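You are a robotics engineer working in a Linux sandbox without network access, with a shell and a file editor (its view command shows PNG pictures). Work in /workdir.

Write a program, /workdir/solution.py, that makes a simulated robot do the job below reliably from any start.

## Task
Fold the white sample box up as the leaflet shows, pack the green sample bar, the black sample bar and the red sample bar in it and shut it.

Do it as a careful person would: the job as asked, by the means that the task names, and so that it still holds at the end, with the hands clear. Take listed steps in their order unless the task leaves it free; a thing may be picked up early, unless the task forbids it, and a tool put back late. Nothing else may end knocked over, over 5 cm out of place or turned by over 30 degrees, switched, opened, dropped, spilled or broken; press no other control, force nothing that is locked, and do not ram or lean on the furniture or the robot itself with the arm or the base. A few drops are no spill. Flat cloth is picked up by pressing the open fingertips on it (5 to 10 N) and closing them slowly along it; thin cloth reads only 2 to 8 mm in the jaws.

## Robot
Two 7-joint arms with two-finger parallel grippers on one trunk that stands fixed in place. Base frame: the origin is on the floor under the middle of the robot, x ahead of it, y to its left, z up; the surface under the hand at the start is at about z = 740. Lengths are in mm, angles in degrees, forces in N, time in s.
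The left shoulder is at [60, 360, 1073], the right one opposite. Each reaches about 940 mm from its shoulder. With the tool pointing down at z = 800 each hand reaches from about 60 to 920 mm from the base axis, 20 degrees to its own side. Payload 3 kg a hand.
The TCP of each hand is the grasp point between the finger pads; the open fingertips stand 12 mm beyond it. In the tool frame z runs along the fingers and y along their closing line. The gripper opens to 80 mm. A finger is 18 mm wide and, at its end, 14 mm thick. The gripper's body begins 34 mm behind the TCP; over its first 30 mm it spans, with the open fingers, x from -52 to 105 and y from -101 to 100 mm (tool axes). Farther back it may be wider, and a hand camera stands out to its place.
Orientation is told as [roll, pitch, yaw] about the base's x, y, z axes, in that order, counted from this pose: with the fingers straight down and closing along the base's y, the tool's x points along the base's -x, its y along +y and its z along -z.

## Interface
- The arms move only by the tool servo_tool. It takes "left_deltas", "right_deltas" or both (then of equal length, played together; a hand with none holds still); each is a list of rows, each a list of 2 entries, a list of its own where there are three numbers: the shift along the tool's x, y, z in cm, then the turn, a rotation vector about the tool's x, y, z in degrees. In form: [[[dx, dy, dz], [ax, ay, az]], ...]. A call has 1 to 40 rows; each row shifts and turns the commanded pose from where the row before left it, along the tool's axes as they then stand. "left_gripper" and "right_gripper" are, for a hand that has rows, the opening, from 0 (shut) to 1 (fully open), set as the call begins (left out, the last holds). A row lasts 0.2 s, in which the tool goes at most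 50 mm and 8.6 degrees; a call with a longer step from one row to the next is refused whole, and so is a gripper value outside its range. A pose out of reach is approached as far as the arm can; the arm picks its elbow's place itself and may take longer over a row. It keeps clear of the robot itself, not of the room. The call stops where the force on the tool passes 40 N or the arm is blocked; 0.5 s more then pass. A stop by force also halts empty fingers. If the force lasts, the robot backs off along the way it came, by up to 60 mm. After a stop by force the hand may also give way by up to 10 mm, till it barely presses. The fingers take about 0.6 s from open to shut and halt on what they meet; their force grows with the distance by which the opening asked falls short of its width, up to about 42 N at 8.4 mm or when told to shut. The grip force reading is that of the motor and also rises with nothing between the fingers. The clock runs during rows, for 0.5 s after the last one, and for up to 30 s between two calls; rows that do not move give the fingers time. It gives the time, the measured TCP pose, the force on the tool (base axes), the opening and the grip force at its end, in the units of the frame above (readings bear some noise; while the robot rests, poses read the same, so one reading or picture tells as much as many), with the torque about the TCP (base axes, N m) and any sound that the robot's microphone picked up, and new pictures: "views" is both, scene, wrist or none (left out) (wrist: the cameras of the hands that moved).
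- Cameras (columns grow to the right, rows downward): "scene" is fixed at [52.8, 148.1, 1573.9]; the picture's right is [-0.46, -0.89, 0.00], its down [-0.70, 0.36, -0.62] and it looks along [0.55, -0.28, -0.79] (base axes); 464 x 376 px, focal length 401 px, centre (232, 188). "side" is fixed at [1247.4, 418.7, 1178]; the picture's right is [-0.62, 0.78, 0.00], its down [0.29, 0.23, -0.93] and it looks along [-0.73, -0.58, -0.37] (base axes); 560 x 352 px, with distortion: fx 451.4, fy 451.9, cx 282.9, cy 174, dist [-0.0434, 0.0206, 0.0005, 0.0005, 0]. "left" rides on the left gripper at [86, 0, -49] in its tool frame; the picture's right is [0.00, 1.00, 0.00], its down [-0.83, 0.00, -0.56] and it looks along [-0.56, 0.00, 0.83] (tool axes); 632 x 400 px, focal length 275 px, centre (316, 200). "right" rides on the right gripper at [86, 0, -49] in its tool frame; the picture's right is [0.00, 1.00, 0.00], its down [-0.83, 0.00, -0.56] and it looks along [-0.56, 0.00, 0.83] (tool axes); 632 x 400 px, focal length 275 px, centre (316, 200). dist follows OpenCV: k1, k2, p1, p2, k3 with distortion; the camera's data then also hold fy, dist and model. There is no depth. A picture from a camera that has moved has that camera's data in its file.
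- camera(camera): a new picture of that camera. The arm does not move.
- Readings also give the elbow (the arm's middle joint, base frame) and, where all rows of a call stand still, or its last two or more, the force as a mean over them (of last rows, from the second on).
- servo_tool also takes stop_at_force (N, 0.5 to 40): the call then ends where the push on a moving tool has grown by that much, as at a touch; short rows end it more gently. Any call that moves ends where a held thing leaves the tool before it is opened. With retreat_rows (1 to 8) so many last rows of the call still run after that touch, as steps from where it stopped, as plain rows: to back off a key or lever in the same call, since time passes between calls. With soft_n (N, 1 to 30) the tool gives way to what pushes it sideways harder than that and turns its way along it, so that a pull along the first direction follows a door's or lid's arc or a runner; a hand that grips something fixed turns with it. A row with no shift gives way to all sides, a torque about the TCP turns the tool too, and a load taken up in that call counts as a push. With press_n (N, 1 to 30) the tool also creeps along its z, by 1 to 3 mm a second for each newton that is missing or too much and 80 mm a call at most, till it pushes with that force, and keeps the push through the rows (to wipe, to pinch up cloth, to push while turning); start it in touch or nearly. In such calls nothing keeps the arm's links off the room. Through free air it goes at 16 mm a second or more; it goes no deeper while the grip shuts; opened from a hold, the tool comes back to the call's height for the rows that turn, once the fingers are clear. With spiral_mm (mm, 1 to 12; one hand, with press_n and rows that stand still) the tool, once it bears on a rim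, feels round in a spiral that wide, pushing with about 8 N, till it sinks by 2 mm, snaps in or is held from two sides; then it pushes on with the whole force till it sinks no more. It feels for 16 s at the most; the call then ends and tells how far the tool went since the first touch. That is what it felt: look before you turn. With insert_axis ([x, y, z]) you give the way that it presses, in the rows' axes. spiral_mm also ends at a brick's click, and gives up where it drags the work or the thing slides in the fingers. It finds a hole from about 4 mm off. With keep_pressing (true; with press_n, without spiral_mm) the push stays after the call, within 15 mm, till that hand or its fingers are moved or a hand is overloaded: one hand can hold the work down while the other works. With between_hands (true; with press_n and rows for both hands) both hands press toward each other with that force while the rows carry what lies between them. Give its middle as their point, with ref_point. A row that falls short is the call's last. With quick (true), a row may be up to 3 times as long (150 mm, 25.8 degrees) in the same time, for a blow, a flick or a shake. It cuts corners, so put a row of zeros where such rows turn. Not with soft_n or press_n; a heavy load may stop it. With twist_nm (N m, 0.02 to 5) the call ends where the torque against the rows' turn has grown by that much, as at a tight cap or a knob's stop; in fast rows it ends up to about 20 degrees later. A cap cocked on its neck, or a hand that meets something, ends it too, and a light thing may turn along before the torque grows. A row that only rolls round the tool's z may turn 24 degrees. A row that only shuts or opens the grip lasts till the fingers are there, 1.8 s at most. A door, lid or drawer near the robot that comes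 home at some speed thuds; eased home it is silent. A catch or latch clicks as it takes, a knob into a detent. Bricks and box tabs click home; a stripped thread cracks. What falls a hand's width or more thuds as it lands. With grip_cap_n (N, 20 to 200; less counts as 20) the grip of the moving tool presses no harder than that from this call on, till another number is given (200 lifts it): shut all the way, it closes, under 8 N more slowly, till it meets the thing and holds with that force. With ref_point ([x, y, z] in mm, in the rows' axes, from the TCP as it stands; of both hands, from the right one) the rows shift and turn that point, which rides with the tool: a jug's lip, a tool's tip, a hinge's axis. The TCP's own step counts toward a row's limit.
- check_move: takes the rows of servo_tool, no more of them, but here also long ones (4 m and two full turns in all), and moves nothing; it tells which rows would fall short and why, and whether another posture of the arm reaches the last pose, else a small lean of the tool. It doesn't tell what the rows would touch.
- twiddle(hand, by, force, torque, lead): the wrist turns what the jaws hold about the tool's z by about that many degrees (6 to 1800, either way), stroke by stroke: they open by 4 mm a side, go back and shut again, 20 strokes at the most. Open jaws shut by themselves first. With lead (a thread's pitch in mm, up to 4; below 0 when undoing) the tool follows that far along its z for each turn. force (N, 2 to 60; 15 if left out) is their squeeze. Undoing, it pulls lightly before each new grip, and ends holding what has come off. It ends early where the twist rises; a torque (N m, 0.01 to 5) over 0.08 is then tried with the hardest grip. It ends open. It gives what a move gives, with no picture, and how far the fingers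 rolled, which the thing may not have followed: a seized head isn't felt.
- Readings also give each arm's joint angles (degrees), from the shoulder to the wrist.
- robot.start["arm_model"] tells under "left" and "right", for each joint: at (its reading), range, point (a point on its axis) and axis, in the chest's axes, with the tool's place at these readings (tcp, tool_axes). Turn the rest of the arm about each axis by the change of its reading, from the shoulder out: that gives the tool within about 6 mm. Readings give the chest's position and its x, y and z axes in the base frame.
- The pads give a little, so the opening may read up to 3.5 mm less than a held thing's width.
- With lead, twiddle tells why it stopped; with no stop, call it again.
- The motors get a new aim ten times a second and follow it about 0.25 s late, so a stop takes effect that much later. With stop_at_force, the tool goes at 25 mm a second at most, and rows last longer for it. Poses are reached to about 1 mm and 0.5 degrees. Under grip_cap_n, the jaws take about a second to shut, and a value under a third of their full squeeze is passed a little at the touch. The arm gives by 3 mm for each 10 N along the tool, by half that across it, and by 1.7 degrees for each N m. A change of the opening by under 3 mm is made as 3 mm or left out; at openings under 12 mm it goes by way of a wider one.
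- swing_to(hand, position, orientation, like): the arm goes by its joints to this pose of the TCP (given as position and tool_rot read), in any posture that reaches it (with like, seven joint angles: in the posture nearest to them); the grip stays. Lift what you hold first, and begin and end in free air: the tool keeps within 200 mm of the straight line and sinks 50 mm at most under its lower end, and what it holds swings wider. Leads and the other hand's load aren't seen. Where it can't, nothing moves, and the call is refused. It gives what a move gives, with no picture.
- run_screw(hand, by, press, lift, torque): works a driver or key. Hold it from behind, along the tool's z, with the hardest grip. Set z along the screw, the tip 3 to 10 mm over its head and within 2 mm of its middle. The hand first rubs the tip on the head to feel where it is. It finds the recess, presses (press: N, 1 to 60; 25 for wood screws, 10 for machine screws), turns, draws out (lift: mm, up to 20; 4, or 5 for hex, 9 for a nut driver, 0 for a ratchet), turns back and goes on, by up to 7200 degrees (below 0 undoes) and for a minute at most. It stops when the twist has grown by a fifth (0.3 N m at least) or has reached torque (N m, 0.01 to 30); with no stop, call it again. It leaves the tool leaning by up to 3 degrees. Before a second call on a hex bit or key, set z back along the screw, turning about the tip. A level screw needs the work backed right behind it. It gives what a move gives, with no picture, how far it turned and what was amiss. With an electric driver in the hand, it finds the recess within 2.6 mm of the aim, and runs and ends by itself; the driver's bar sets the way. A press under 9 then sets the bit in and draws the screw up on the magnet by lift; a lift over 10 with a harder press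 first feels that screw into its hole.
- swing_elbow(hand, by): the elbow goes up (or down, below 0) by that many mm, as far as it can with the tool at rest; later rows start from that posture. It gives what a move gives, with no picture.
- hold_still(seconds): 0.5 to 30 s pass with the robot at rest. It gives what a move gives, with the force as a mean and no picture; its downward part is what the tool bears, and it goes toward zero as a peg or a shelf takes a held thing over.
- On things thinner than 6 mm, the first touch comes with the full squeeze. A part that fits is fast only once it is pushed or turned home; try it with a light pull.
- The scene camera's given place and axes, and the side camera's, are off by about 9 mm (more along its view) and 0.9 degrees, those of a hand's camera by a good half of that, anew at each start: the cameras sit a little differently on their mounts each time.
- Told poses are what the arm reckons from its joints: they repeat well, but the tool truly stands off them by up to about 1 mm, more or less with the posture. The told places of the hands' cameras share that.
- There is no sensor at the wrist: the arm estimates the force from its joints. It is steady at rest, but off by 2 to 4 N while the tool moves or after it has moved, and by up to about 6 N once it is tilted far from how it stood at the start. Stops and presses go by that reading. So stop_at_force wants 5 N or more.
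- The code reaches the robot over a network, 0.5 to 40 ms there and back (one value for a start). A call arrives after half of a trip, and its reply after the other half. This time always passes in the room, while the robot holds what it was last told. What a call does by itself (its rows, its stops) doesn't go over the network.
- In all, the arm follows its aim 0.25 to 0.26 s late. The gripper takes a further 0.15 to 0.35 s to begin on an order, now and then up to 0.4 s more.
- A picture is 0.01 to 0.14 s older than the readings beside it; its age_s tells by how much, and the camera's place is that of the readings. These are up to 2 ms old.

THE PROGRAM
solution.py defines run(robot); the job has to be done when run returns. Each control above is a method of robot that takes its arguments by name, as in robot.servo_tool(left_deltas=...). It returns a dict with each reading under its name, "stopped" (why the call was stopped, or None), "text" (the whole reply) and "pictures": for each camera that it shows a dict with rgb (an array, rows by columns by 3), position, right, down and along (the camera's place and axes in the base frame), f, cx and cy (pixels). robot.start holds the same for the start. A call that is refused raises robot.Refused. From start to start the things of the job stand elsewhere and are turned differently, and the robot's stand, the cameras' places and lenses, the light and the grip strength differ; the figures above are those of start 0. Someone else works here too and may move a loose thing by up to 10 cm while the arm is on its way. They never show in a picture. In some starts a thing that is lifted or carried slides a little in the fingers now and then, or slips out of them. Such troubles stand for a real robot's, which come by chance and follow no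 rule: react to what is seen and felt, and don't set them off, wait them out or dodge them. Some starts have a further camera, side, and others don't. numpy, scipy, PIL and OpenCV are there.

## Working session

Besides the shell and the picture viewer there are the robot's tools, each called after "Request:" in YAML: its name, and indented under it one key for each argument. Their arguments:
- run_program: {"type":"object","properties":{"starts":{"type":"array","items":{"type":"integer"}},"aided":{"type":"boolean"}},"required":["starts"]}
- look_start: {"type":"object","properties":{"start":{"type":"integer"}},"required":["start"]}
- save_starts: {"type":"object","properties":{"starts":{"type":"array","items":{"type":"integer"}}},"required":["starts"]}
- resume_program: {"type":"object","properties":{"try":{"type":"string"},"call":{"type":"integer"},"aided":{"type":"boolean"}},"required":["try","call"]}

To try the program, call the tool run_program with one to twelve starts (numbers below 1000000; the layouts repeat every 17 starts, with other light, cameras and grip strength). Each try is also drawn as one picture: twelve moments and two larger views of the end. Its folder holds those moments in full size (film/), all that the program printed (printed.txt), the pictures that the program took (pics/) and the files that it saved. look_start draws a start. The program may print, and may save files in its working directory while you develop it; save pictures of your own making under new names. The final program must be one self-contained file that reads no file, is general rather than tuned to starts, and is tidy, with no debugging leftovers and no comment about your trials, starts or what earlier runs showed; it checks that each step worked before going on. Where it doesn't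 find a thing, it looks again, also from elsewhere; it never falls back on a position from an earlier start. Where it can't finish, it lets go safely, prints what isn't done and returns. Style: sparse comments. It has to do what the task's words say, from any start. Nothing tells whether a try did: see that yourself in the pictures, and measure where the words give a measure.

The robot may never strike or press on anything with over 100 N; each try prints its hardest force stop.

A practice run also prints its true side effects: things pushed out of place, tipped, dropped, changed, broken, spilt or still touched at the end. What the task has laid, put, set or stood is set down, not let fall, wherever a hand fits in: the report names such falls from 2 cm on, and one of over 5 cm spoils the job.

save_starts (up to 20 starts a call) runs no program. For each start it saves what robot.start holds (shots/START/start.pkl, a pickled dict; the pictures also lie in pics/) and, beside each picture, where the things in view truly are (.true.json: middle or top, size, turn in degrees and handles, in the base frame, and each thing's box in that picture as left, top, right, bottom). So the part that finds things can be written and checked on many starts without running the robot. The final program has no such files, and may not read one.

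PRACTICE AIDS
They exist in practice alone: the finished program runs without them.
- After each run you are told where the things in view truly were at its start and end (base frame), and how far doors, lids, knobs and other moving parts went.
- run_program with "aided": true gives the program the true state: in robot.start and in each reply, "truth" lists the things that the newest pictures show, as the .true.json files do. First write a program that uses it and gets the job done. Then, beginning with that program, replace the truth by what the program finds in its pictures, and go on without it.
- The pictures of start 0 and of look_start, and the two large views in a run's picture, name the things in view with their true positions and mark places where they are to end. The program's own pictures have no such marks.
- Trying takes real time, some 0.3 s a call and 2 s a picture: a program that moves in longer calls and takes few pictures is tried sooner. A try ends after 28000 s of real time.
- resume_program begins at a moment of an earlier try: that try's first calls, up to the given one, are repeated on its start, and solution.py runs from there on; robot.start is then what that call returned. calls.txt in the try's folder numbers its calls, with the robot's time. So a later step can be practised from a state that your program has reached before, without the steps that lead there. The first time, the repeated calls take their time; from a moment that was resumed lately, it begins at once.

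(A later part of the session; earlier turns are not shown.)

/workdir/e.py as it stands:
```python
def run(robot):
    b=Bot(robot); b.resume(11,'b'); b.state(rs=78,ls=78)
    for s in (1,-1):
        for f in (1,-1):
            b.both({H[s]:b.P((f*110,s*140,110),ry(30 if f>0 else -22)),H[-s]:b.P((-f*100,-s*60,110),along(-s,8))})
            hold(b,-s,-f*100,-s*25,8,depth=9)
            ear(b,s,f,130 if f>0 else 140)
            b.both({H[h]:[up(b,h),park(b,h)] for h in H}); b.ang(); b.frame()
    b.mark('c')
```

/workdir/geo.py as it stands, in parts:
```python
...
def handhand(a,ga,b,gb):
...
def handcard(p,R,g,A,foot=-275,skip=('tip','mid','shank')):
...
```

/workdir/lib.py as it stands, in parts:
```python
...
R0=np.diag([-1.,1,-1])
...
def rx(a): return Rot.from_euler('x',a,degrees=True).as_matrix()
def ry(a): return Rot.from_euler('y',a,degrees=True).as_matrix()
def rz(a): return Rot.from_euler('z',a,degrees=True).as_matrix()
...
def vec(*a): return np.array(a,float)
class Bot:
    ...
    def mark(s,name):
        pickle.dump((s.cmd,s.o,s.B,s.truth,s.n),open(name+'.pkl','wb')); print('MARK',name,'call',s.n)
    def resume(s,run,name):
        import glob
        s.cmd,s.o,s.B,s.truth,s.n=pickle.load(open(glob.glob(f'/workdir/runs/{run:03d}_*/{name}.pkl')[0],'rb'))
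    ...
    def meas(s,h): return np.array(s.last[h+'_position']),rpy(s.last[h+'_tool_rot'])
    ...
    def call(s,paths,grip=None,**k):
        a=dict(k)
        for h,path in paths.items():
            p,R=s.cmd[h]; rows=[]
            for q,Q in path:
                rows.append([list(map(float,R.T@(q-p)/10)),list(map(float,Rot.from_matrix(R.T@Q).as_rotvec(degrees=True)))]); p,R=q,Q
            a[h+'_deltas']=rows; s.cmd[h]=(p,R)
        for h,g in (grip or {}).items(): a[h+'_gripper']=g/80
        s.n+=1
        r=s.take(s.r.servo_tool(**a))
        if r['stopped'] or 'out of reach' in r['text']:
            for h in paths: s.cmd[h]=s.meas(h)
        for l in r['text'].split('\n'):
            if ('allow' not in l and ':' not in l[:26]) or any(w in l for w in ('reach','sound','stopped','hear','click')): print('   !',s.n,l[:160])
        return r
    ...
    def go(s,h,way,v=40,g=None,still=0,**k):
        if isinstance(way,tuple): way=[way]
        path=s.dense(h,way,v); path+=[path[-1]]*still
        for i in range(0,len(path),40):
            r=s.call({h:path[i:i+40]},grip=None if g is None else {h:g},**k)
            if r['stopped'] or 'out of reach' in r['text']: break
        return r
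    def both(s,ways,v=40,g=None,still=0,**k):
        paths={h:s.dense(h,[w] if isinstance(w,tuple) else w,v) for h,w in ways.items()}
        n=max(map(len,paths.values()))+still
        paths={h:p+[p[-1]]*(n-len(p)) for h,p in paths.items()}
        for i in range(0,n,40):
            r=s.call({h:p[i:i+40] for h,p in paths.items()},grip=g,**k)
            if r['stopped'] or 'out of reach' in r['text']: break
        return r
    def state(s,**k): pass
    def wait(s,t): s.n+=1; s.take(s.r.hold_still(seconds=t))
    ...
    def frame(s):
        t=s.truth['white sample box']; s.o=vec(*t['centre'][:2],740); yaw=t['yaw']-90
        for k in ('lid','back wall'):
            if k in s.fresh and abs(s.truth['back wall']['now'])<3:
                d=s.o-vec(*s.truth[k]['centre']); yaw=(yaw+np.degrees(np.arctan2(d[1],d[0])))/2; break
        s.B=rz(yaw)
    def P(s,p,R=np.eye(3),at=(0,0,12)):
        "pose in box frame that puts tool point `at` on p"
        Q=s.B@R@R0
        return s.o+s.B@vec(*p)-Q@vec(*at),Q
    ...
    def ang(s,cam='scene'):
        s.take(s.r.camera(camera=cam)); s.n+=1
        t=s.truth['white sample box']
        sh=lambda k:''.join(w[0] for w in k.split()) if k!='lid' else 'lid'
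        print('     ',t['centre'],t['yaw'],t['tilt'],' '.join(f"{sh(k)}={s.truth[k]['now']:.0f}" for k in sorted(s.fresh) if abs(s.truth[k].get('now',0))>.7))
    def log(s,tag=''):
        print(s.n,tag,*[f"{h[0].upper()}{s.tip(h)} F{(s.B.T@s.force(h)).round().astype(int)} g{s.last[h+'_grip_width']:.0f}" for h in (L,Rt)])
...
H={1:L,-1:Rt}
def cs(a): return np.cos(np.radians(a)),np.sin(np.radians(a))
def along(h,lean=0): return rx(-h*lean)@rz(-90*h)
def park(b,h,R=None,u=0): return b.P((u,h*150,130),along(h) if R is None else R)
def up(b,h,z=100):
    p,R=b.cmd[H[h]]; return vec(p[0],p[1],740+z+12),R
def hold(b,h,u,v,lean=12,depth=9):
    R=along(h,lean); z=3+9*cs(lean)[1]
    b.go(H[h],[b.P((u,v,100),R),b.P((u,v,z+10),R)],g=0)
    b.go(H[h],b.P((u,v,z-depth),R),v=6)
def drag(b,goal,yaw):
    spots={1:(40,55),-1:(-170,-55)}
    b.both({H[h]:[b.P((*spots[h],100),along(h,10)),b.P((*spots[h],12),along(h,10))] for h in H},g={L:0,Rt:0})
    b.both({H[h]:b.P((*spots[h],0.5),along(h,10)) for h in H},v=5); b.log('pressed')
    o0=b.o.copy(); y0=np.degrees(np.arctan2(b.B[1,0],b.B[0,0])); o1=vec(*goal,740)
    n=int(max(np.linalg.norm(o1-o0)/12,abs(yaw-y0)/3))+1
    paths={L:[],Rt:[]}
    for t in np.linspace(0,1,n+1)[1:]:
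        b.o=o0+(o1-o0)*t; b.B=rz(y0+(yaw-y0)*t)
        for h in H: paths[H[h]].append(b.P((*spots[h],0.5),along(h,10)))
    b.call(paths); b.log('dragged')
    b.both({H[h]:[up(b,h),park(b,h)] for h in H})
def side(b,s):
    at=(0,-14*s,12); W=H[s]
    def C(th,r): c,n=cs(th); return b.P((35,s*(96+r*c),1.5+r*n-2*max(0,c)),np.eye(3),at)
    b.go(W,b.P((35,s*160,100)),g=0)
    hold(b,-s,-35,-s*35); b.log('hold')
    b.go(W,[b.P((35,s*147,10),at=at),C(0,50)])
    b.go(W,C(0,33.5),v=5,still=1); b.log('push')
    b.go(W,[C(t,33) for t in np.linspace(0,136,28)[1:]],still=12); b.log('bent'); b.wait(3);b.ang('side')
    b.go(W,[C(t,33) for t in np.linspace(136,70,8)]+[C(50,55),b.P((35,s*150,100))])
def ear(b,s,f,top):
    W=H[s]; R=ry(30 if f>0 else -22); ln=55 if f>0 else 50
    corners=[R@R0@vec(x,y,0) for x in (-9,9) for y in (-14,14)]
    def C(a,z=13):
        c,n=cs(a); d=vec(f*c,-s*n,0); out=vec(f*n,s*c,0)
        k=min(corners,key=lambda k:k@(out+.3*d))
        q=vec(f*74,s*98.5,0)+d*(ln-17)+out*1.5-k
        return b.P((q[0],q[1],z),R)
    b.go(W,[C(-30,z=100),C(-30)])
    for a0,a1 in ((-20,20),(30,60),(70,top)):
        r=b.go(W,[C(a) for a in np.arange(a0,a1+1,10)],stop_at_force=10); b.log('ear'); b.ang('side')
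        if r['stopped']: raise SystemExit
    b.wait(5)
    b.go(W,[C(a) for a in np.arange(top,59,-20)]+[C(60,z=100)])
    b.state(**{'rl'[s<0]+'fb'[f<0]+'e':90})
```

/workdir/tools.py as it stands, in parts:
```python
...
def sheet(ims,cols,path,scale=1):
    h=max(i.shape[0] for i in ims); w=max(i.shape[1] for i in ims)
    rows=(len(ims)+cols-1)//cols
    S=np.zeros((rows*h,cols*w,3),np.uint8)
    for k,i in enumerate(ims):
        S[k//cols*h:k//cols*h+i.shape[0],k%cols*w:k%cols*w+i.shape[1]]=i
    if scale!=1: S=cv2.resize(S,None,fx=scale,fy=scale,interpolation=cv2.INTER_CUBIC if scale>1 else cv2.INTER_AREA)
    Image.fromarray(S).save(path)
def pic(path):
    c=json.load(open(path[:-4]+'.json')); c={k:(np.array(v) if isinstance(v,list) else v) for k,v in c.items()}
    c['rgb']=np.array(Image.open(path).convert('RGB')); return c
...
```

View /workdir/v/a.png

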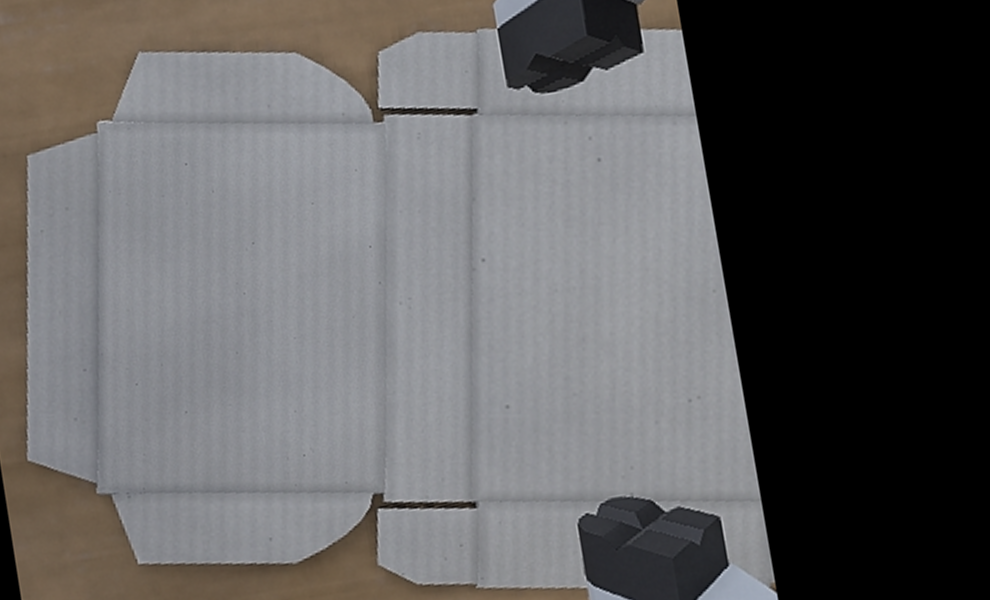

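```bash
cd /workdir && python3 - <<'E'
s=open('lib.py').read()
s=s[:s.index('def ear(')]
s+='''def ear_pose(b,s,f,a,z=25,w=80,d=None):
    d=d or (40 if f>0 else 37)
    Wf=rx(-s*(90-w)); yaw=-s*f*a+(0 if f>0 else -180*s)
    c,n=cs(a); p=vec(f*74,s*96.5,1.5)+Wf@vec(f*c*d,-s*n*d,z)
    return b.P(p,Wf@rz(yaw))
def ear(b,s,f,top):
    W=H[s]; C=lambda *a,**k:ear_pose(b,s,f,*a,**k)
    b.go(W,[C(0,60)],g=26)
    r=b.go(W,C(0),stop_at_force=12)
    if r['stopped']: raise SystemExit
    b.go(W,C(0),g=6,still=4); b.log('ear in')
    for a0,a1 in ((5,45),(50,90),(95,top)):
        r=b.go(W,[C(a) for a in np.arange(a0,a1+1,5)],stop_at_force=15); b.log('ear'); b.ang('side')
        if r['stopped']: break
    b.wait(5)
    b.go(W,[C(a) for a in np.arange(a1-7,80,-7)]+[C(85,90)])
    b.state(**{'rl'[s<0]+'fb'[f<0]+'e':90})
'''
open('lib.py','w').write(s)
open('e.py','w').write('''def run(robot):
    b=Bot(robot); b.resume(11,'b'); b.state(rs=78,ls=78)
    for s,f in ((1,-1),(1,1)):
        u=150 if f<0 else -170
        p,R=b.cmd[H[s]]
        b.both({H[s]:ear_pose(b,s,f,0,110),H[-s]:b.P((u,-s*40,110),along(-s,5))})
        hold(b,-s,u,0,5,depth=7)
        ear(b,s,f,140)
        b.both({H[h]:[up(b,h),park(b,h)] for h in H}); b.ang('side'); b.frame()
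    b.mark('c')
''')
E
cat lib.py e.py > solution.py; python3 dry.py 12
```

```text
31 [('r', [150.0, 0.0, -3.0])] [(7, 'cam-lfe')]
-- c
```

Request:
resume_program:
  try: "011_start0"
  call: 28
  aided: true

```text
start 0: the program ran to its end; ended at 124 s after 32 calls; force stops 0; side effects: none; picture: runs/012_start0/film.png
truly, at the start (base frame, mm): white sample box middle [585.0, -111.0, 741.0], turned 81.0 degrees; green sample bar middle [807.0, 24.0, 749.0], turned -118.0 degrees; white sample box inside top [584.0, -111.0, 743.0], turned 81.0 degrees; black sample bar middle [825.0, -121.0, 749.0], turned -166.0 degrees; red sample bar middle [829.0, -229.0, 749.0], turned -4.0 degrees; sample box leaflet middle [538.0, -405.0, 873.0], turned -177.0 degrees; white sample box left back ear middle [470.0, -212.0, 741.0], turned to 0.0 degrees (shut 90.0, open 0.0); white sample box left side middle [567.0, -228.0, 741.0], turned to 0.0 degrees (shut 90.0, open 0.0); white sample box left lid wing middle [377.0, -187.0, 741.0], turned to 0.0 degrees (shut 90.0, open 0.0); white sample box right side middle [604.0, 6.0, 741.0], turned to 0.0 degrees (shut 90.0, open 0.0); white sample box right back ear middle [507.0, 21.0, 741.0], turned to 0.0 degrees (shut 90.0, open 0.0); white sample box right front ear middle [703.0, -10.0, 741.0], turned to -0.0 degrees (shut 90.0, open 0.0); white sample box left front ear middle [666.0, -243.0, 741.0], turned to -0.0 degrees (shut 90.0, open 0.0); white sample box back wall middle [488.0, -95.0, 741.0], turned to -0.0 degrees (shut 90.0, open 0.0); white sample box lid middle [396.0, -81.0, 741.0], turned to 0.0 degrees (shut 90.0, open 0.0); white sample box right lid wing middle [411.0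, 26.0, 741.0], turned to 0.0 degrees (shut 90.0, open 0.0)
truly, at the end (base frame, mm): white sample box middle [558.0, -28.0, 742.0], turned 87.0 degrees; green sample bar middle [807.0, 24.0, 749.0], turned -118.0 degrees; white sample box inside top [556.0, -28.0, 743.0], turned 87.0 degrees; black sample bar middle [825.0, -121.0, 749.0], turned -166.0 degrees; red sample bar middle [829.0, -229.0, 749.0], turned -4.0 degrees; white sample box right side middle [563.0, 75.0, 762.0], turned to 71.6 degrees (shut 90.0, open 0.0); white sample box left side middle [552.0, -129.0, 763.0], turned to 78.0 degrees (shut 90.0, open 0.0); white sample box right back ear middle [483.0, 57.0, 769.0], turned to 76.4 degrees (shut 90.0, open 0.0); white sample box right front ear middle [640.0, 45.0, 770.0], turned to 78.8 degrees (shut 90.0, open 0.0); white sample box left back ear middle [454.0, -124.0, 762.0], turned to -0.0 degrees (shut 90.0, open 0.0); white sample box left front ear middle [652.0, -135.0, 763.0], turned to -0.0 degrees (shut 90.0, open 0.0); sample box leaflet middle [538.0, -405.0, 873.0], turned -177.0 degrees; white sample box front wall middle [656.0, -34.0, 742.0], turned to 0.0 degrees (shut 90.0, open 0.0); white sample box back wall middle [460.0, -23.0, 742.0], turned to -0.0 degrees (shut 90.0, open 0.0); white sample box wall top middle [681.0, -35.0, 742.0], turned to -0.0 degrees (shut 90.0, open 0.0); white sample box right lid wing middle [370.0, 91.0, 742.0], turned to 0.1 degrees (shut 90.0, open 0.0)
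truly, parts that move: white sample box left back ear turns from 90 (shut) to 0 (open) degrees: 0 at the start, 0 to 0 on the way, -0 at the end; white sample box left side turns from 90 (shut) to 0 (open) degrees: 0 at the start, 0 to 134.1 on the way, 78 at the end; white sample box left lid wing turns from 90 (shut) to 0 (open) degrees: 0 at the start, 0 to 0.1 on the way, 0.1 at the end; white sample box right side turns from 90 (shut) to 0 (open) degrees: 0 at the start, 0 to 132.6 on the way, 71.6 at the end; white sample box right back ear turns from 90 (shut) to 0 (open) degrees: 0 at the start, 0 to 132.4 on the way, 76.4 at the end; white sample box right front ear turns from 90 (shut) to 0 (open) degrees: -0 at the start, -0 to 135.8 on the way, 78.8 at the end; white sample box left front ear turns from 90 (shut) to 0 (open) degrees: -0 at the start, -0 to -0 on the way, -0 at the end; white sample box back wall turns from 90 (shut) to 0 (open) degrees: -0 at the start, -0.2 to 0.2 on the way, -0 at the end
34 ear in L[-110.9  100.9   26.1] F[-1  1  1] g6 R[150.8   1.    3.2] F[-5 -2 12] g0
35 ear L[-101.1   75.2   30.8] F[-2  0  0] g6 R[150.8   1.    3.2] F[-5 -2 12] g0
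      [558.0, -28.0, 742.0] 87.0 0 rbe=42 rs=80
37 ear L[-74.8  64.3  32.2] F[-1  1  0] g6 R[150.9   1.    3.2] F[-5 -2 13] g0
      [558.0, -28.0, 742.0] 87.0 0 rbe=86 rs=77
39 ear L[-46.2  77.2  29.8] F[0 0 1] g6 R[150.9   1.    3.2] F[-5 -3 13] g0
      [558.0, -28.0, 742.0] 87.0 0 ls=78 rbe=132 rs=74
   ! 42 left hand out of reach, approached as far as the arm can: row 9 (row 9: the arm would meet the other arm; short by 20.0 mm and 0.0 degrees)
      [558.0, -28.0, 742.0] 87.0 0 ls=78 rbe=76 rs=74
50 ear in L[113.4 100.9  25.2] F[-2  2 -1] g6 R[-170.7   -0.2    3.2] F[-4 -5 16] g0
51 ear L[101.9  73.7  30.9] F[0 2 0] g6 R[-170.6   -0.2    3.2] F[-4 -5 16] g0
      [558.0, -28.0, 742.0] 87.0 0 rbe=76 rfe=42 rs=80
53 ear L[73.2 62.2 32.5] F[-1 -1  0] g6 R[-170.6   -0.2    3.2] F[-4 -5 15] g0
      [558.0, -28.0, 742.0] 87.0 0 rbe=76 rfe=88 rs=76
55 ear L[42.8 76.3 30.1] F[0 1 0] g6 R[-170.6   -0.2    3.2] F[-4 -5 16] g0
      [558.0, -28.0, 742.0] 87.0 0 rbe=76 rfe=136 rs=72
      [558.0, -28.0, 742.0] 87.0 0 ls=78 rbe=76 rfe=79 rs=72
MARK c call 60
```

```bash
cd /workdir
python3 - <<'E'
s=open('lib.py').read()
s=s.replace("def ear_pose(b,s,f,a,z=25,w=80,d=None):","def ear_pose(b,s,f,a,z=27,w=86,d=None):")
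s=s.replace("d=d or (40 if f>0 else 37)","d=d or (41 if f>0 else 37)")
s=s.replace("b.go(W,[C(0,60)],g=26)\n    r=b.go(W,C(0),stop_at_force=12)","b.go(W,[C(0,55,77)],g=26)\n    r=b.go(W,C(0,w=77),stop_at_force=12)")
s=s.replace("for a0,a1 in ((5,45),(50,90),(95,top)):","for a0,a1 in ((5,top),):")
s+='''def press(b,h,u,v,R,depth=9):
    z=3-min((R@R0@vec(x,y,0))[2] for x in (-7,7) for y in (-13,13))
    b.go(H[h],[b.P((u,v,100),R),b.P((u,v,z+10),R)],g=0)
    b.go(H[h],b.P((u,v,z-depth),R),v=6)
def FW(b,u,z,lam=0,g=0,pt='A',v=53):
    return b.P((u,v,z),ry(lam)@along(1),(0,{'A':-g/2-14,'B':-g/2,'C':g/2}[pt],12))
def front(b):
    F=lambda *a,**k:FW(b,*a,**k); RH=ry(-22)@along(-1,4)
    b.both({L:F(180,100),Rt:b.P((-15,-12,110),RH)},g={L:0,Rt:0})
    press(b,-1,-15,-12,RH,10); b.log('hold')
    b.go(L,[F(178,10),F(177,-.5)])
    b.go(L,F(161.5,-.5),v=5,still=1); b.log('push')
    b.go(L,[F(123+38*cs(t)[0],1.5+38*cs(t)[1]-2*cs(t)[0]) for t in np.arange(5,71,5)]); b.log('lift'); b.ang('side')
    b.go(L,F(128,42),v=10); b.log('lift'); b.ang('side')
    b.go(L,F(150,30)); b.ang('side')
    g=38
    b.go(L,F(150,30,8,g),g=g,still=3); b.ang('side')
    for w in ((125,42,18),(100,52,25),(80,56,25),(60,56,25),(42,55,25),(31,54,25)):
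        r=b.go(L,F(*w,g),stop_at_force=25); b.log(str(w)); b.ang('side')
        if r['stopped']: raise SystemExit
    b.mark('d')
    for w in ((78.5,30,12),(78.5,27,0)):
        r=b.go(L,F(*w,g,'C'),stop_at_force=25); b.log(str(w)); b.ang('side')
    b.mark('e')
'''
open('lib.py','w').write(s)
open('e.py','w').write('''def run(robot):
    b=Bot(robot); b.resume(11,'b'); b.state(rs=78,ls=78)
    for s,f in ((1,-1),(-1,-1),(1,1),(-1,1)):
        u=150 if f<0 else -170
        RH=rz(s*20)@along(-s,12) if f<0 else along(-s,8)
        b.both({H[s]:ear_pose(b,s,f,0,110),H[-s]:b.P((u,-s*60,110),RH)})
        press(b,-s,u,-s*20,RH,depth=6)
        ear(b,s,f,150)
        b.both({H[h]:[up(b,h),park(b,h)] for h in H}); b.ang('side'); b.frame()
    b.mark('c')
    front(b)
''')
E
cat lib.py e.py > solution.py; python3 dry.py 12
```

```text
54 [('r', [-170.0, -20.0, 14.0])] [(9, 'body-lbe')]
55 [('r', [-170.0, -20.0, -2.0])] [(5, 'body-lbe')]
66 [('l', [-170.0, 20.0, 14.0])] [(9, 'body-rbe')]
67 [('l', [-170.0, 20.0, -2.0])] [(5, 'body-rbe')]
-- c
79 [('r', [-15.0, -12.0, -2.0])] [(-1, 'body-lid'), (1, 'body-table')]
81 [('l', [176.0, 53.0, -0.0])] [(-1, 'body-rfe')]
82 [('l', [150.0, 53.0, 37.0])] [(0, 'body-rfe')]
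98 [('l', [72.0, 53.0, 41.0])] [(7, 'body-nub')]
100 [('l', [61.0, 53.0, 40.0])] [(7, 'body-nub')]
-- d
102 [('l', [60.0, 53.0, 34.0])] [(-10, 'nub-nub')]
104 [('l', [59.0, 53.0, 27.0])] [(-15, 'nub-nub')]
-- e
```

```bash
cd /workdir && python3 - <<'E'
s=open('lib.py').read()
s=s.replace("pt='A',v=53)","pt='A',v=66)")
s=s.replace("RH=ry(-22)@along(-1,4)","RH=ry(-17)@along(-1,8)")
s=s.replace("b.both({L:F(180,100),Rt:b.P((-15,-12,110),RH)}","b.both({L:F(180,100,v=0),Rt:b.P((-35,-8,110),RH)}").replace("press(b,-1,-15,-12,RH,10)","press(b,-1,-35,-8,RH,10)")
s=s.replace("[F(178,10),F(177,-.5)]","[F(176,10,v=0),F(175,-.5,v=0)]").replace("F(161.5,-.5)","F(158.5,-.5,v=0)")
s=s.replace("F(123+38*cs(t)[0],1.5+38*cs(t)[1]-2*cs(t)[0]) for t in np.arange(5,71,5)]","F(123+35*cs(t)[0],1.5+35*cs(t)[1]-2*cs(t)[0],max(0,t-25)*.3,v=0) for t in np.arange(5,71,5)]")
s=s.replace("b.go(L,F(128,42),v=10)","b.go(L,F(125,38,15,v=0),v=10)").replace("b.go(L,F(150,30));","b.go(L,[F(150,30,8,v=0),F(150,30,8)]);")
open('lib.py','w').write(s)
s=open('e.py').read().replace("-170","-200")
open('e.py','w').write(s)
E
cat lib.py e.py > solution.py; python3 dry.py 12
```

```text
-- c
77 [('l', [194.0, -0.0, 100.0]), ('r', [-35.0, -8.0, 110.0])] [(6, 'nub-nub')]
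78 [('r', [-35.0, -8.0, 18.0])] [(11, 'cam-ls')]
79 [('r', [-35.0, -8.0, -2.0])] [(-1, 'cam-ls'), (9, 'body-table')]
-- d
102 [('l', [60.0, 66.0, 34.0])] [(6, 'nub-nub')]
104 [('l', [60.0, 66.0, 27.0])] [(3, 'nub-nub')]
-- e
```

```bash
cd /workdir && python3 - <<'E'
s=open('lib.py').read()
s=s.replace("RH=ry(-17)@along(-1,8)","RH=ry(-17)@along(-1,5)").replace("b.both({L:F(180,100,v=0),Rt:b.P((-35,-8,110),RH)}","b.both({L:F(200,100,v=0),Rt:b.P((-35,-8,110),RH)}")
s=s.replace("    b.mark('d')\n","    b.mark('d')\n    b.go(Rt,[b.P((-45,-15,30),RH),b.P((-80,-120,120),RH)]); b.log('off'); b.ang('side')\n")
open('lib.py','w').write(s)
E
cat lib.py e.py > solution.py; python3 dry.py 12
```

```text
-- c
77 [('l', [214.0, -0.0, 100.0]), ('r', [-35.0, -8.0, 110.0])] [(11, 'body-body')]
79 [('r', [-35.0, -8.0, -3.0])] [(0, 'cam-ls'), (10, 'body-table')]
-- d
-- e
```

Request:
resume_program:
  try: "011_start0"
  call: 28
  aided: true

```text
start 0: the program ran to its end; ended at 203 s after 79 calls; force stops 0; side effects: carton inner is still touched; carton right front ear is still touched; picture: runs/013_start0/film.png
truly, at the start (base frame, mm): white sample box middle [585.0, -111.0, 741.0], turned 81.0 degrees; green sample bar middle [807.0, 24.0, 749.0], turned -118.0 degrees; white sample box inside top [584.0, -111.0, 743.0], turned 81.0 degrees; black sample bar middle [825.0, -121.0, 749.0], turned -166.0 degrees; red sample bar middle [829.0, -229.0, 749.0], turned -4.0 degrees; sample box leaflet middle [538.0, -405.0, 873.0], turned -177.0 degrees; white sample box left back ear middle [470.0, -212.0, 741.0], turned to 0.0 degrees (shut 90.0, open 0.0); white sample box left side middle [567.0, -228.0, 741.0], turned to 0.0 degrees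 (shut 90.0, open 0.0); white sample box left lid wing middle [377.0, -187.0, 741.0], turned to 0.0 degrees (shut 90.0, open 0.0); white sample box right side middle [604.0, 6.0, 741.0], turned to 0.0 degrees (shut 90.0, open 0.0); white sample box right back ear middle [507.0, 21.0, 741.0], turned to 0.0 degrees (shut 90.0, open 0.0); white sample box right front ear middle [703.0, -10.0, 741.0], turned to -0.0 degrees (shut 90.0, open 0.0); white sample box left front ear middle [666.0, -243.0, 741.0], turned to -0.0 degrees (shut 90.0, open 0.0); white sample box back wall middle [488.0, -95.0, 741.0], turned to -0.0 degrees (shut 90.0, open 0.0); white sample box lid middle [396.0, -81.0, 741.0], turned to 0.0 degrees (shut 90.0, open 0.0); white sample box right lid wing middle [411.0, 26.0, 741.0], turned to 0.0 degrees (shut 90.0, open 0.0)
truly, at the end (base frame, mm): white sample box middle [514.0, -44.0, 742.0], turned 100.0 degrees; green sample bar middle [807.0, 24.0, 749.0], turned -118.0 degrees; white sample box inside top [513.0, -44.0, 743.0], turned 100.0 degrees; black sample bar middle [825.0, -121.0, 749.0], turned -166.0 degrees; red sample bar middle [829.0, -229.0, 749.0], turned -4.0 degrees; white sample box right front ear middle [586.0, 50.0, 769.0], turned to 59.7 degrees (shut 90.0, open 0.0); white sample box inner wall middle [637.0, -23.0, 770.0], turned to 6.3 degrees (shut 90.0, open 0.0); white sample box wall top middle [633.0, -23.0, 746.0], turned to 75.8 degrees (shut 90.0, open 0.0); white sample box front wall middle [611.0, -27.0, 742.0], turned to 0.3 degrees (shut 90.0, open 0.0); white sample box left back ear middle [452.0, -138.0, 770.0], turned to 80.3 degrees (shut 90.0, open 0.0); white sample box right side middle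 [497.0, 57.0, 763.0], turned to 74.4 degrees (shut 90.0, open 0.0); white sample box left side middle [532.0, -147.0, 762.0], turned to 68.4 degrees (shut 90.0, open 0.0); white sample box left front ear middle [604.0, -109.0, 772.0], turned to 82.1 degrees (shut 90.0, open 0.0); white sample box back wall middle [418.0, -61.0, 742.0], turned to 0.1 degrees (shut 90.0, open 0.0); white sample box left lid wing middle [342.0, -184.0, 742.0], turned to 0.5 degrees (shut 90.0, open 0.0); white sample box right back ear middle [425.0, 21.0, 769.0], turned to 82.0 degrees (shut 90.0, open 0.0)
truly, parts that move: white sample box left back ear turns from 90 (shut) to 0 (open) degrees: 0 at the start, 0 to 138.8 on the way, 80.3 at the end; white sample box left side turns from 90 (shut) to 0 (open) degrees: 0 at the start, 0 to 81.4 on the way, 68.4 at the end; white sample box left lid wing turns from 90 (shut) to 0 (open) degrees: 0 at the start, 0 to 0.5 on the way, 0.5 at the end; white sample box right side turns from 90 (shut) to 0 (open) degrees: 0 at the start, 0 to 81 on the way, 74.4 at the end; white sample box right back ear turns from 90 (shut) to 0 (open) degrees: 0 at the start, 0 to 141.6 on the way, 82 at the end; white sample box right front ear turns from 90 (shut) to 0 (open) degrees: -0 at the start, -0 to 140.7 on the way, 59.7 at the end; white sample box left front ear turns from 90 (shut) to 0 (open) degrees: -0 at the start, -0 to 141.8 on the way, 82.1 at the end; white sample box back wall turns from 90 (shut) to 0 (open) degrees: -0 at the start, -1.1 to 0.3 on the way, 0.1 at the end
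  [553.0, -40.0, 742.0] 90.0 0 lbe=80 lfe=82 ls=68 rbe=82 rfe=82 rs=74
MARK c call 76
   ! 77 left hand out of reach, approached as far as the arm can: row 7 (row 7: the arm is stretched; short by 5.0 mm and 0.0 degrees)
79 hold L[210.1   3.2 108. ] F[0 2 0] g0 R[-35.   -8.7   4.7] F[-5 -5 18] g0
81 push L[178.4   2.9   2.1] F[15  1  0] g0 R[-36.4  -8.1   4.6] F[-9 -4 18] g0
82 lift L[150.6   1.7  32.8] F[5 2 2] g0 R[-36.7  -8.    4.6] F[-9 -4 18] g0
      [552.0, -39.0, 741.0] 90.0 0 iw=17 lbe=80 lfe=82 ls=68 rbe=82 rfe=82 rs=74 wt=50
84 lift L[139.9   1.1  36.5] F[5 0 1] g0 R[-36.6  -8.    4.7] F[-8 -4 17] g0
      [552.0, -39.0, 741.0] 90.0 0 fw=7 iw=15 lbe=80 lfe=82 ls=68 rbe=82 rfe=82 rs=74 wt=56
      [551.0, -32.0, 741.0] 96.0 0 fw=1 iw=8 lbe=80 lfe=82 ls=68 rbe=82 rfe=82 rs=74 wt=34
      [551.0, -32.0, 741.0] 96.0 0 iw=7 lbe=80 lfe=82 ls=68 rbe=82 rfe=82 rs=74 wt=31
90 (125, 42, 18) L[159.2  65.4  38.9] F[ 8 -2 10] g38 R[-35.4  -6.    4.9] F[-4  0 16] g0
      [551.0, -32.0, 741.0] 96.0 0 iw=16 lbe=80 lfe=82 ls=68 rbe=82 rfe=82 rs=74 wt=57
92 (100, 52, 25) L[131.1  66.3  40.2] F[4 2 2] g38 R[-35.2  -5.9   4.9] F[-4  0 16] g0
      [551.0, -32.0, 741.0] 96.0 0 fw=2 iw=14 lbe=80 lfe=82 ls=68 rbe=82 rfe=82 rs=74 wt=86
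94 (80, 56, 25) L[111.   67.4  42.9] F[3 2 2] g38 R[-35.2  -5.9   4.9] F[-4  0 16] g0
      [551.0, -32.0, 741.0] 96.0 0 fw=6 iw=13 lbe=80 lfe=82 ls=68 rbe=82 rfe=82 rs=74 wt=99
96 (60, 56, 25) L[91.3 66.6 43.4] F[4 1 2] g38 R[-35.2  -6.    4.9] F[-4  0 16] g0
      [551.0, -32.0, 741.0] 96.0 0 fw=3 iw=10 lbe=80 lfe=82 ls=68 rbe=82 rfe=82 rs=74 wt=89
98 (42, 55, 25) L[73.4 66.8 41.9] F[5 2 1] g38 R[-35.1  -6.    5. ] F[-4  0 16] g0
      [551.0, -32.0, 741.0] 96.0 0 fw=8 iw=12 lbe=80 lfe=82 ls=68 rbe=82 rfe=82 rs=74 wt=113
100 (31, 54, 25) L[62.7 67.5 41.6] F[4 2 2] g38 R[-35.1  -6.    5. ] F[-4  0 16] g0
      [551.0, -32.0, 741.0] 96.0 0 fw=8 iw=12 lbe=80 lfe=87 ls=68 rbe=82 rfe=87 rs=74 wt=125
MARK d call 101
102 off L[61.9 67.3 41.2] F[1 4 1] g38 R[ -80.6 -120.   120.3] F[ 0 -1  0] g0
      [544.0, -35.0, 742.0] 97.0 0 iw=11 lbe=80 lfe=82 ls=68 rbe=82 rfe=82 rs=74 wt=121
104 (78.5, 30, 12) L[61.2 67.3 34.3] F[2 1 1] g38 R[ -80.2 -120.1  119.9] F[-1 -1  0] g0
      [540.0, -36.0, 741.0] 98.0 0 iw=10 lbe=80 lfe=82 ls=68 rbe=82 rfe=82 rs=74 wt=118
106 (78.5, 27, 0) L[60.4 67.  26.7] F[0 0 0] g38 R[ -80.3 -120.2  120. ] F[-1 -1  0] g0
      [514.0, -44.0, 742.0] 100.0 0 iw=6 lbe=80 lfe=82 ls=68 rbe=82 rfe=60 rs=74 wt=76
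MARK e call 107
```

```bash
cd /workdir && head -22 runs/013_start0/printed.txt; python3 -c "
from tools import *
import glob
fs=sorted(glob.glob('runs/013_start0/pics/*_side.png'))
print(len(fs))
sheet([pic(f)['rgb'][120:340,150:470] for f in [fs[-14],fs[-13],fs[-12],fs[-9],fs[-7],fs[-4]]],3,'v/a.png',1.4)"
```

```text
34 ear in L[-111.1   98.7   28.6] F[ 0  2 -1] g6 R[150.9 -19.4   4.4] F[-5 -1 11] g0
35 ear L[-41.5  79.3  29.8] F[ 2 -1  0] g7 R[150.7 -19.2   4.4] F[-6 -2 12] g0
      [558.0, -29.0, 743.0] 87.0 0 fw=-2 iw=1 ls=78 rbe=141 rs=74
   ! 38 stopped in row 6 (left hand): the held thing left the tool; the commanded pose is now the measured one
      [559.0, -29.0, 742.0] 87.0 0 fw=-1 ls=78 rbe=82 rs=74
46 ear in L[151.7  18.9   4.8] F[ 0  0 11] g0 R[-109.7  -97.8   33. ] F[-2 -2 -1] g6
47 ear L[151.1  18.8   4.8] F[-2  1 12] g0 R[-41.5 -78.   34.6] F[3 1 0] g8
      [559.0, -28.0, 742.0] 86.0 0 fw=-2 iw=1 lbe=139 ls=72 rbe=82 rs=74
   ! 50 stopped in row 5 (right hand): the held thing left the tool; the commanded pose is now the measured one
      [559.0, -28.0, 742.0] 86.0 0 fw=-1 lbe=81 ls=74 rbe=82 rs=74
58 ear in L[116.2  97.2  35.2] F[ 0  1 -2] g6 R[-200.1  -20.     3.9] F[-6 -3 17] g0
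59 ear L[37.8 76.9 34.9] F[-4  0  0] g7 R[-199.3  -19.6    3.9] F[-4 -2 18] g0
      [560.0, -29.0, 742.0] 86.0 0 bw=-1 lbe=81 lid=1 rbe=82 rfe=141 rs=72
   ! 62 stopped in row 6 (left hand): the held thing left the tool; the commanded pose is now the measured one
      [559.0, -28.0, 742.0] 87.0 0 bw=-1 lbe=81 ls=74 rbe=82 rfe=82 rs=74
70 ear in L[-199.6   20.3    3.9] F[-4  3 16] g0 R[115.9 -98.5  35.3] F[-1 -1 -1] g6
71 ear L[-199.3   20.1    3.9] F[-3  3 15] g0 R[ 37.4 -78.6  35.6] F[-5  0  1] g7
      [559.0, -28.0, 742.0] 87.0 0 lbe=81 lfe=142 ls=74 rbe=82
   ! 74 stopped in row 5 (right hand): the held thing left the tool; the commanded pose is now the measured one
      [553.0, -40.0, 742.0] 90.0 0 lbe=80 lfe=82 ls=68 rbe=82 rfe=82 rs=74
MARK c call 76
   ! 77 left hand out of reach, approached as far as the arm can: row 7 (row 7: the arm is stretched; short by 5.0 mm and 0.0 degrees)
21
```

View /workdir/v/a.png

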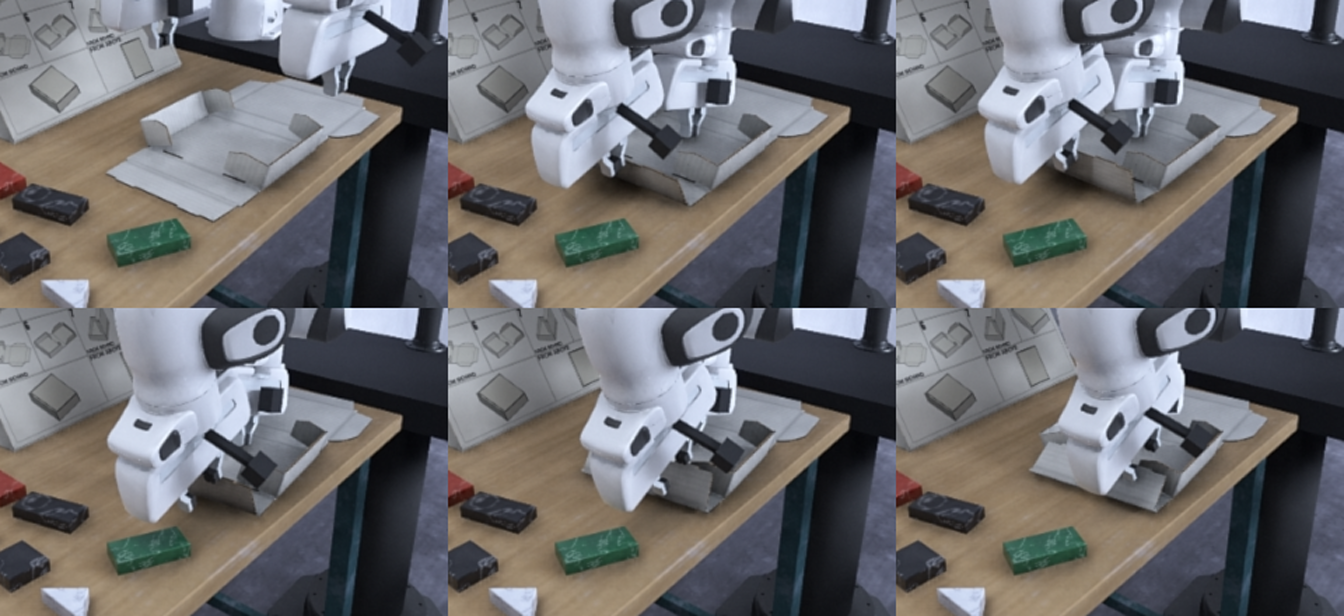

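```bash
cd /workdir
cat > s1.py <<'E'
exec(open('lib.py').read())
import geo
class D: o=vec(0,0,0);B=np.eye(3);P=Bot.P
b=D()
path=[(76.5+83*cs(t)[0],83*cs(t)[1],0,0) for t in (0,25,50,70)]+[(86,70,5,38),(65,70,15,38),(50,66,22,38),(31,54,25,38)]
Wk=[(FW(b,u,z,l,g,v=15),g) for u,z,l,g in path]
A=dict(rs=74,ls=74,rfe=82,lfe=82,rbe=82,lbe=82)
res=[]
rng=np.random.default_rng(0)
def ev(x):
    u,v,yaw,roll,lean=x
    R=rz(yaw)@ry(-roll)@along(-1,lean); z=3-min((R@R0@vec(x,y,0))[2] for x in (-7,7) for y in (-13,13))
    p=b.P((u,v,z),R)
    c,e=geo.handcard(*p,0,A,skip=('tip','mid'))
    if min(c[0],e[0])<6: return -99+min(c[0],e[0]),
    hh=min(geo.handhand(w,g,p,0) for w,g in Wk)
    ws=min(np.linalg.norm((w[0]-w[1][:,2]*260)-(p[0]-p[1][:,2]*260)) for w,g in Wk)
    return min(c[0]*1.5,e[0],hh[0],(ws-170)/2),c,e,hh,round(ws)
lo=vec(-45,-70,-50,0,-5);hi=vec(0,0,20,26,25)
for i in range(500):
    x=(lo+(hi-lo)*rng.random(5)).round()
    if i>300: x=np.clip((max(res,key=lambda r:r[0][0])[1]+rng.normal(size=5)*3).round(),lo,hi)
    res.append((ev(x),x))
res.sort(key=lambda r:-r[0][0])
for r in res[:5]: print(r)
E
time python3 s1.py
```

```text
((23, (17, 'body-rbe'), (23, 'body-table'), (25, 'body-block'), 280), array([-45., -13., -44.,  12.,  18.]))
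((23, (16, 'strut-lbe'), (24, 'shank1-table'), (23, 'body-block'), 277), array([-44., -15., -44.,  11.,  18.]))
((23, (16, 'strut-lbe'), (24, 'shank1-table'), (23, 'body-block'), 272), array([-44., -15., -41.,  12.,  16.]))
((22.5, (15, 'strut-lbe'), (24, 'cam-table'), (23, 'body-block'), 276), array([-45., -18., -41.,  10.,  18.]))
((22.5, (15, 'strut-lbe'), (24, 'shank1-table'), (25, 'body-block'), 277), array([-45., -11., -39.,  11.,  18.]))
real	0m10.284s
user	0m10.366s
sys	0m0.068s
```

```bash
cd /workdir && python3 - <<'E'
s=open('lib.py').read()
s=s.replace("""        if r['stopped'] or 'out of reach' in r['text']:
            for h in paths: s.cmd[h]=s.meas(h)
""","""        if r['stopped']:
            for h in (L,Rt): s.cmd[h]=s.meas(h)
        elif 'out of reach' in r['text']:
            for h in paths: s.cmd[h]=s.meas(h)
""")
s=s.replace("b.go(W,[C(a) for a in np.arange(a1-7,80,-7)]+[C(85,90)])","b.go(W,[C(a) for a in np.arange(a1-7,80,-7)]+[C(85,90)],g=14)")
s=s.replace("b.log('ear'); b.ang('side')","b.log('ear')").replace("; b.log('ear in')","")
s=s.replace("b.log('bent'); b.wait(3);b.ang('side')","b.log('bent'); b.wait(3)")
s=s.replace("0.5),along(h,10))","-1),along(h,10))")
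s=s.replace("pt='A',v=66)","pt='A',v=15)")
s=s[:s.index('def front(')]
s+='''def ears(b):
    for s,f in ((1,-1),(-1,-1),(1,1),(-1,1)):
        u=150 if f<0 else -200
        RH=rz(s*20)@along(-s,12) if f<0 else along(-s,8)
        b.both({H[s]:ear_pose(b,s,f,0,110),H[-s]:b.P((u,-s*60,110),RH)})
        press(b,-s,u,-s*20,RH,depth=6)
        ear(b,s,f,145)
        b.both({H[h]:[up(b,h),park(b,h)] for h in H}); b.ang('side'); b.frame()
def front(b):
    F=lambda *a,**k:FW(b,*a,**k); RH=rz(-42)@ry(-12)@along(-1,17)
    b.both({L:F(185,90),Rt:b.P((-42,-30,110),RH)},g={L:0,Rt:0})
    press(b,-1,-42,-13,RH,11); b.log('hold')
    b.go(L,[F(176,10),F(175,-.5)])
    b.go(L,F(158.5,-.5),v=5,still=1); b.log('push')
    arc=lambda t,r=82:(76.5+r*cs(t)[0],1.5+r*cs(t)[1]-2*cs(t)[0])
    for t0,t1 in ((2,20),(23,44),(47,71)):
        b.go(L,[F(*arc(t,82-max(0,t-25)*.2)) for t in np.arange(t0,t1+1,3 if t0>2 else 2)]); b.log('lift'); b.ang('side')
    g=38
    b.go(L,F(86,70,5,g),g=g,still=3); b.log(); b.ang('side')
    for w in ((65,70,15),(50,66,22),(38,59,25),(31,54,25)):
        r=b.go(L,F(*w,g),stop_at_force=25); b.log(str(w)); b.ang('side')
        if r['stopped']: raise SystemExit
    b.mark('d')
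'''
open('lib.py','w').write(s)
open('e.py','w').write('''def run(robot):
    b=Bot(robot); b.frame()
    for i in range(2):
        drag(b,(500,-25),0); b.ang(); b.frame()
    side(b,1); b.state(rs=78); b.both({H[h]:[up(b,h),park(b,h)] for h in H}); b.ang(); b.frame()
    side(b,-1); b.state(ls=78); b.both({H[h]:[up(b,h),park(b,h)] for h in H}); b.ang(); b.frame()
    b.mark('b')
    ears(b)
    b.mark('c')
    front(b)
''')
E
cat lib.py e.py > solution.py; python3 dry.py 10
```

```text
16 [('l', [35.0, 86.0, 24.0])] [(3, 'body-nub')]
18 [('l', [35.0, 150.0, 100.0])] [(3, 'body-nub')]
26 [('r', [35.0, -86.0, 24.0])] [(3, 'l7-body')]
28 [('r', [35.0, -150.0, 100.0])] [(3, 'l7-body')]
-- b
-- c
77 [('r', [-42.0, -13.0, -3.0])] [(9, 'body-lid')]
-- d
```

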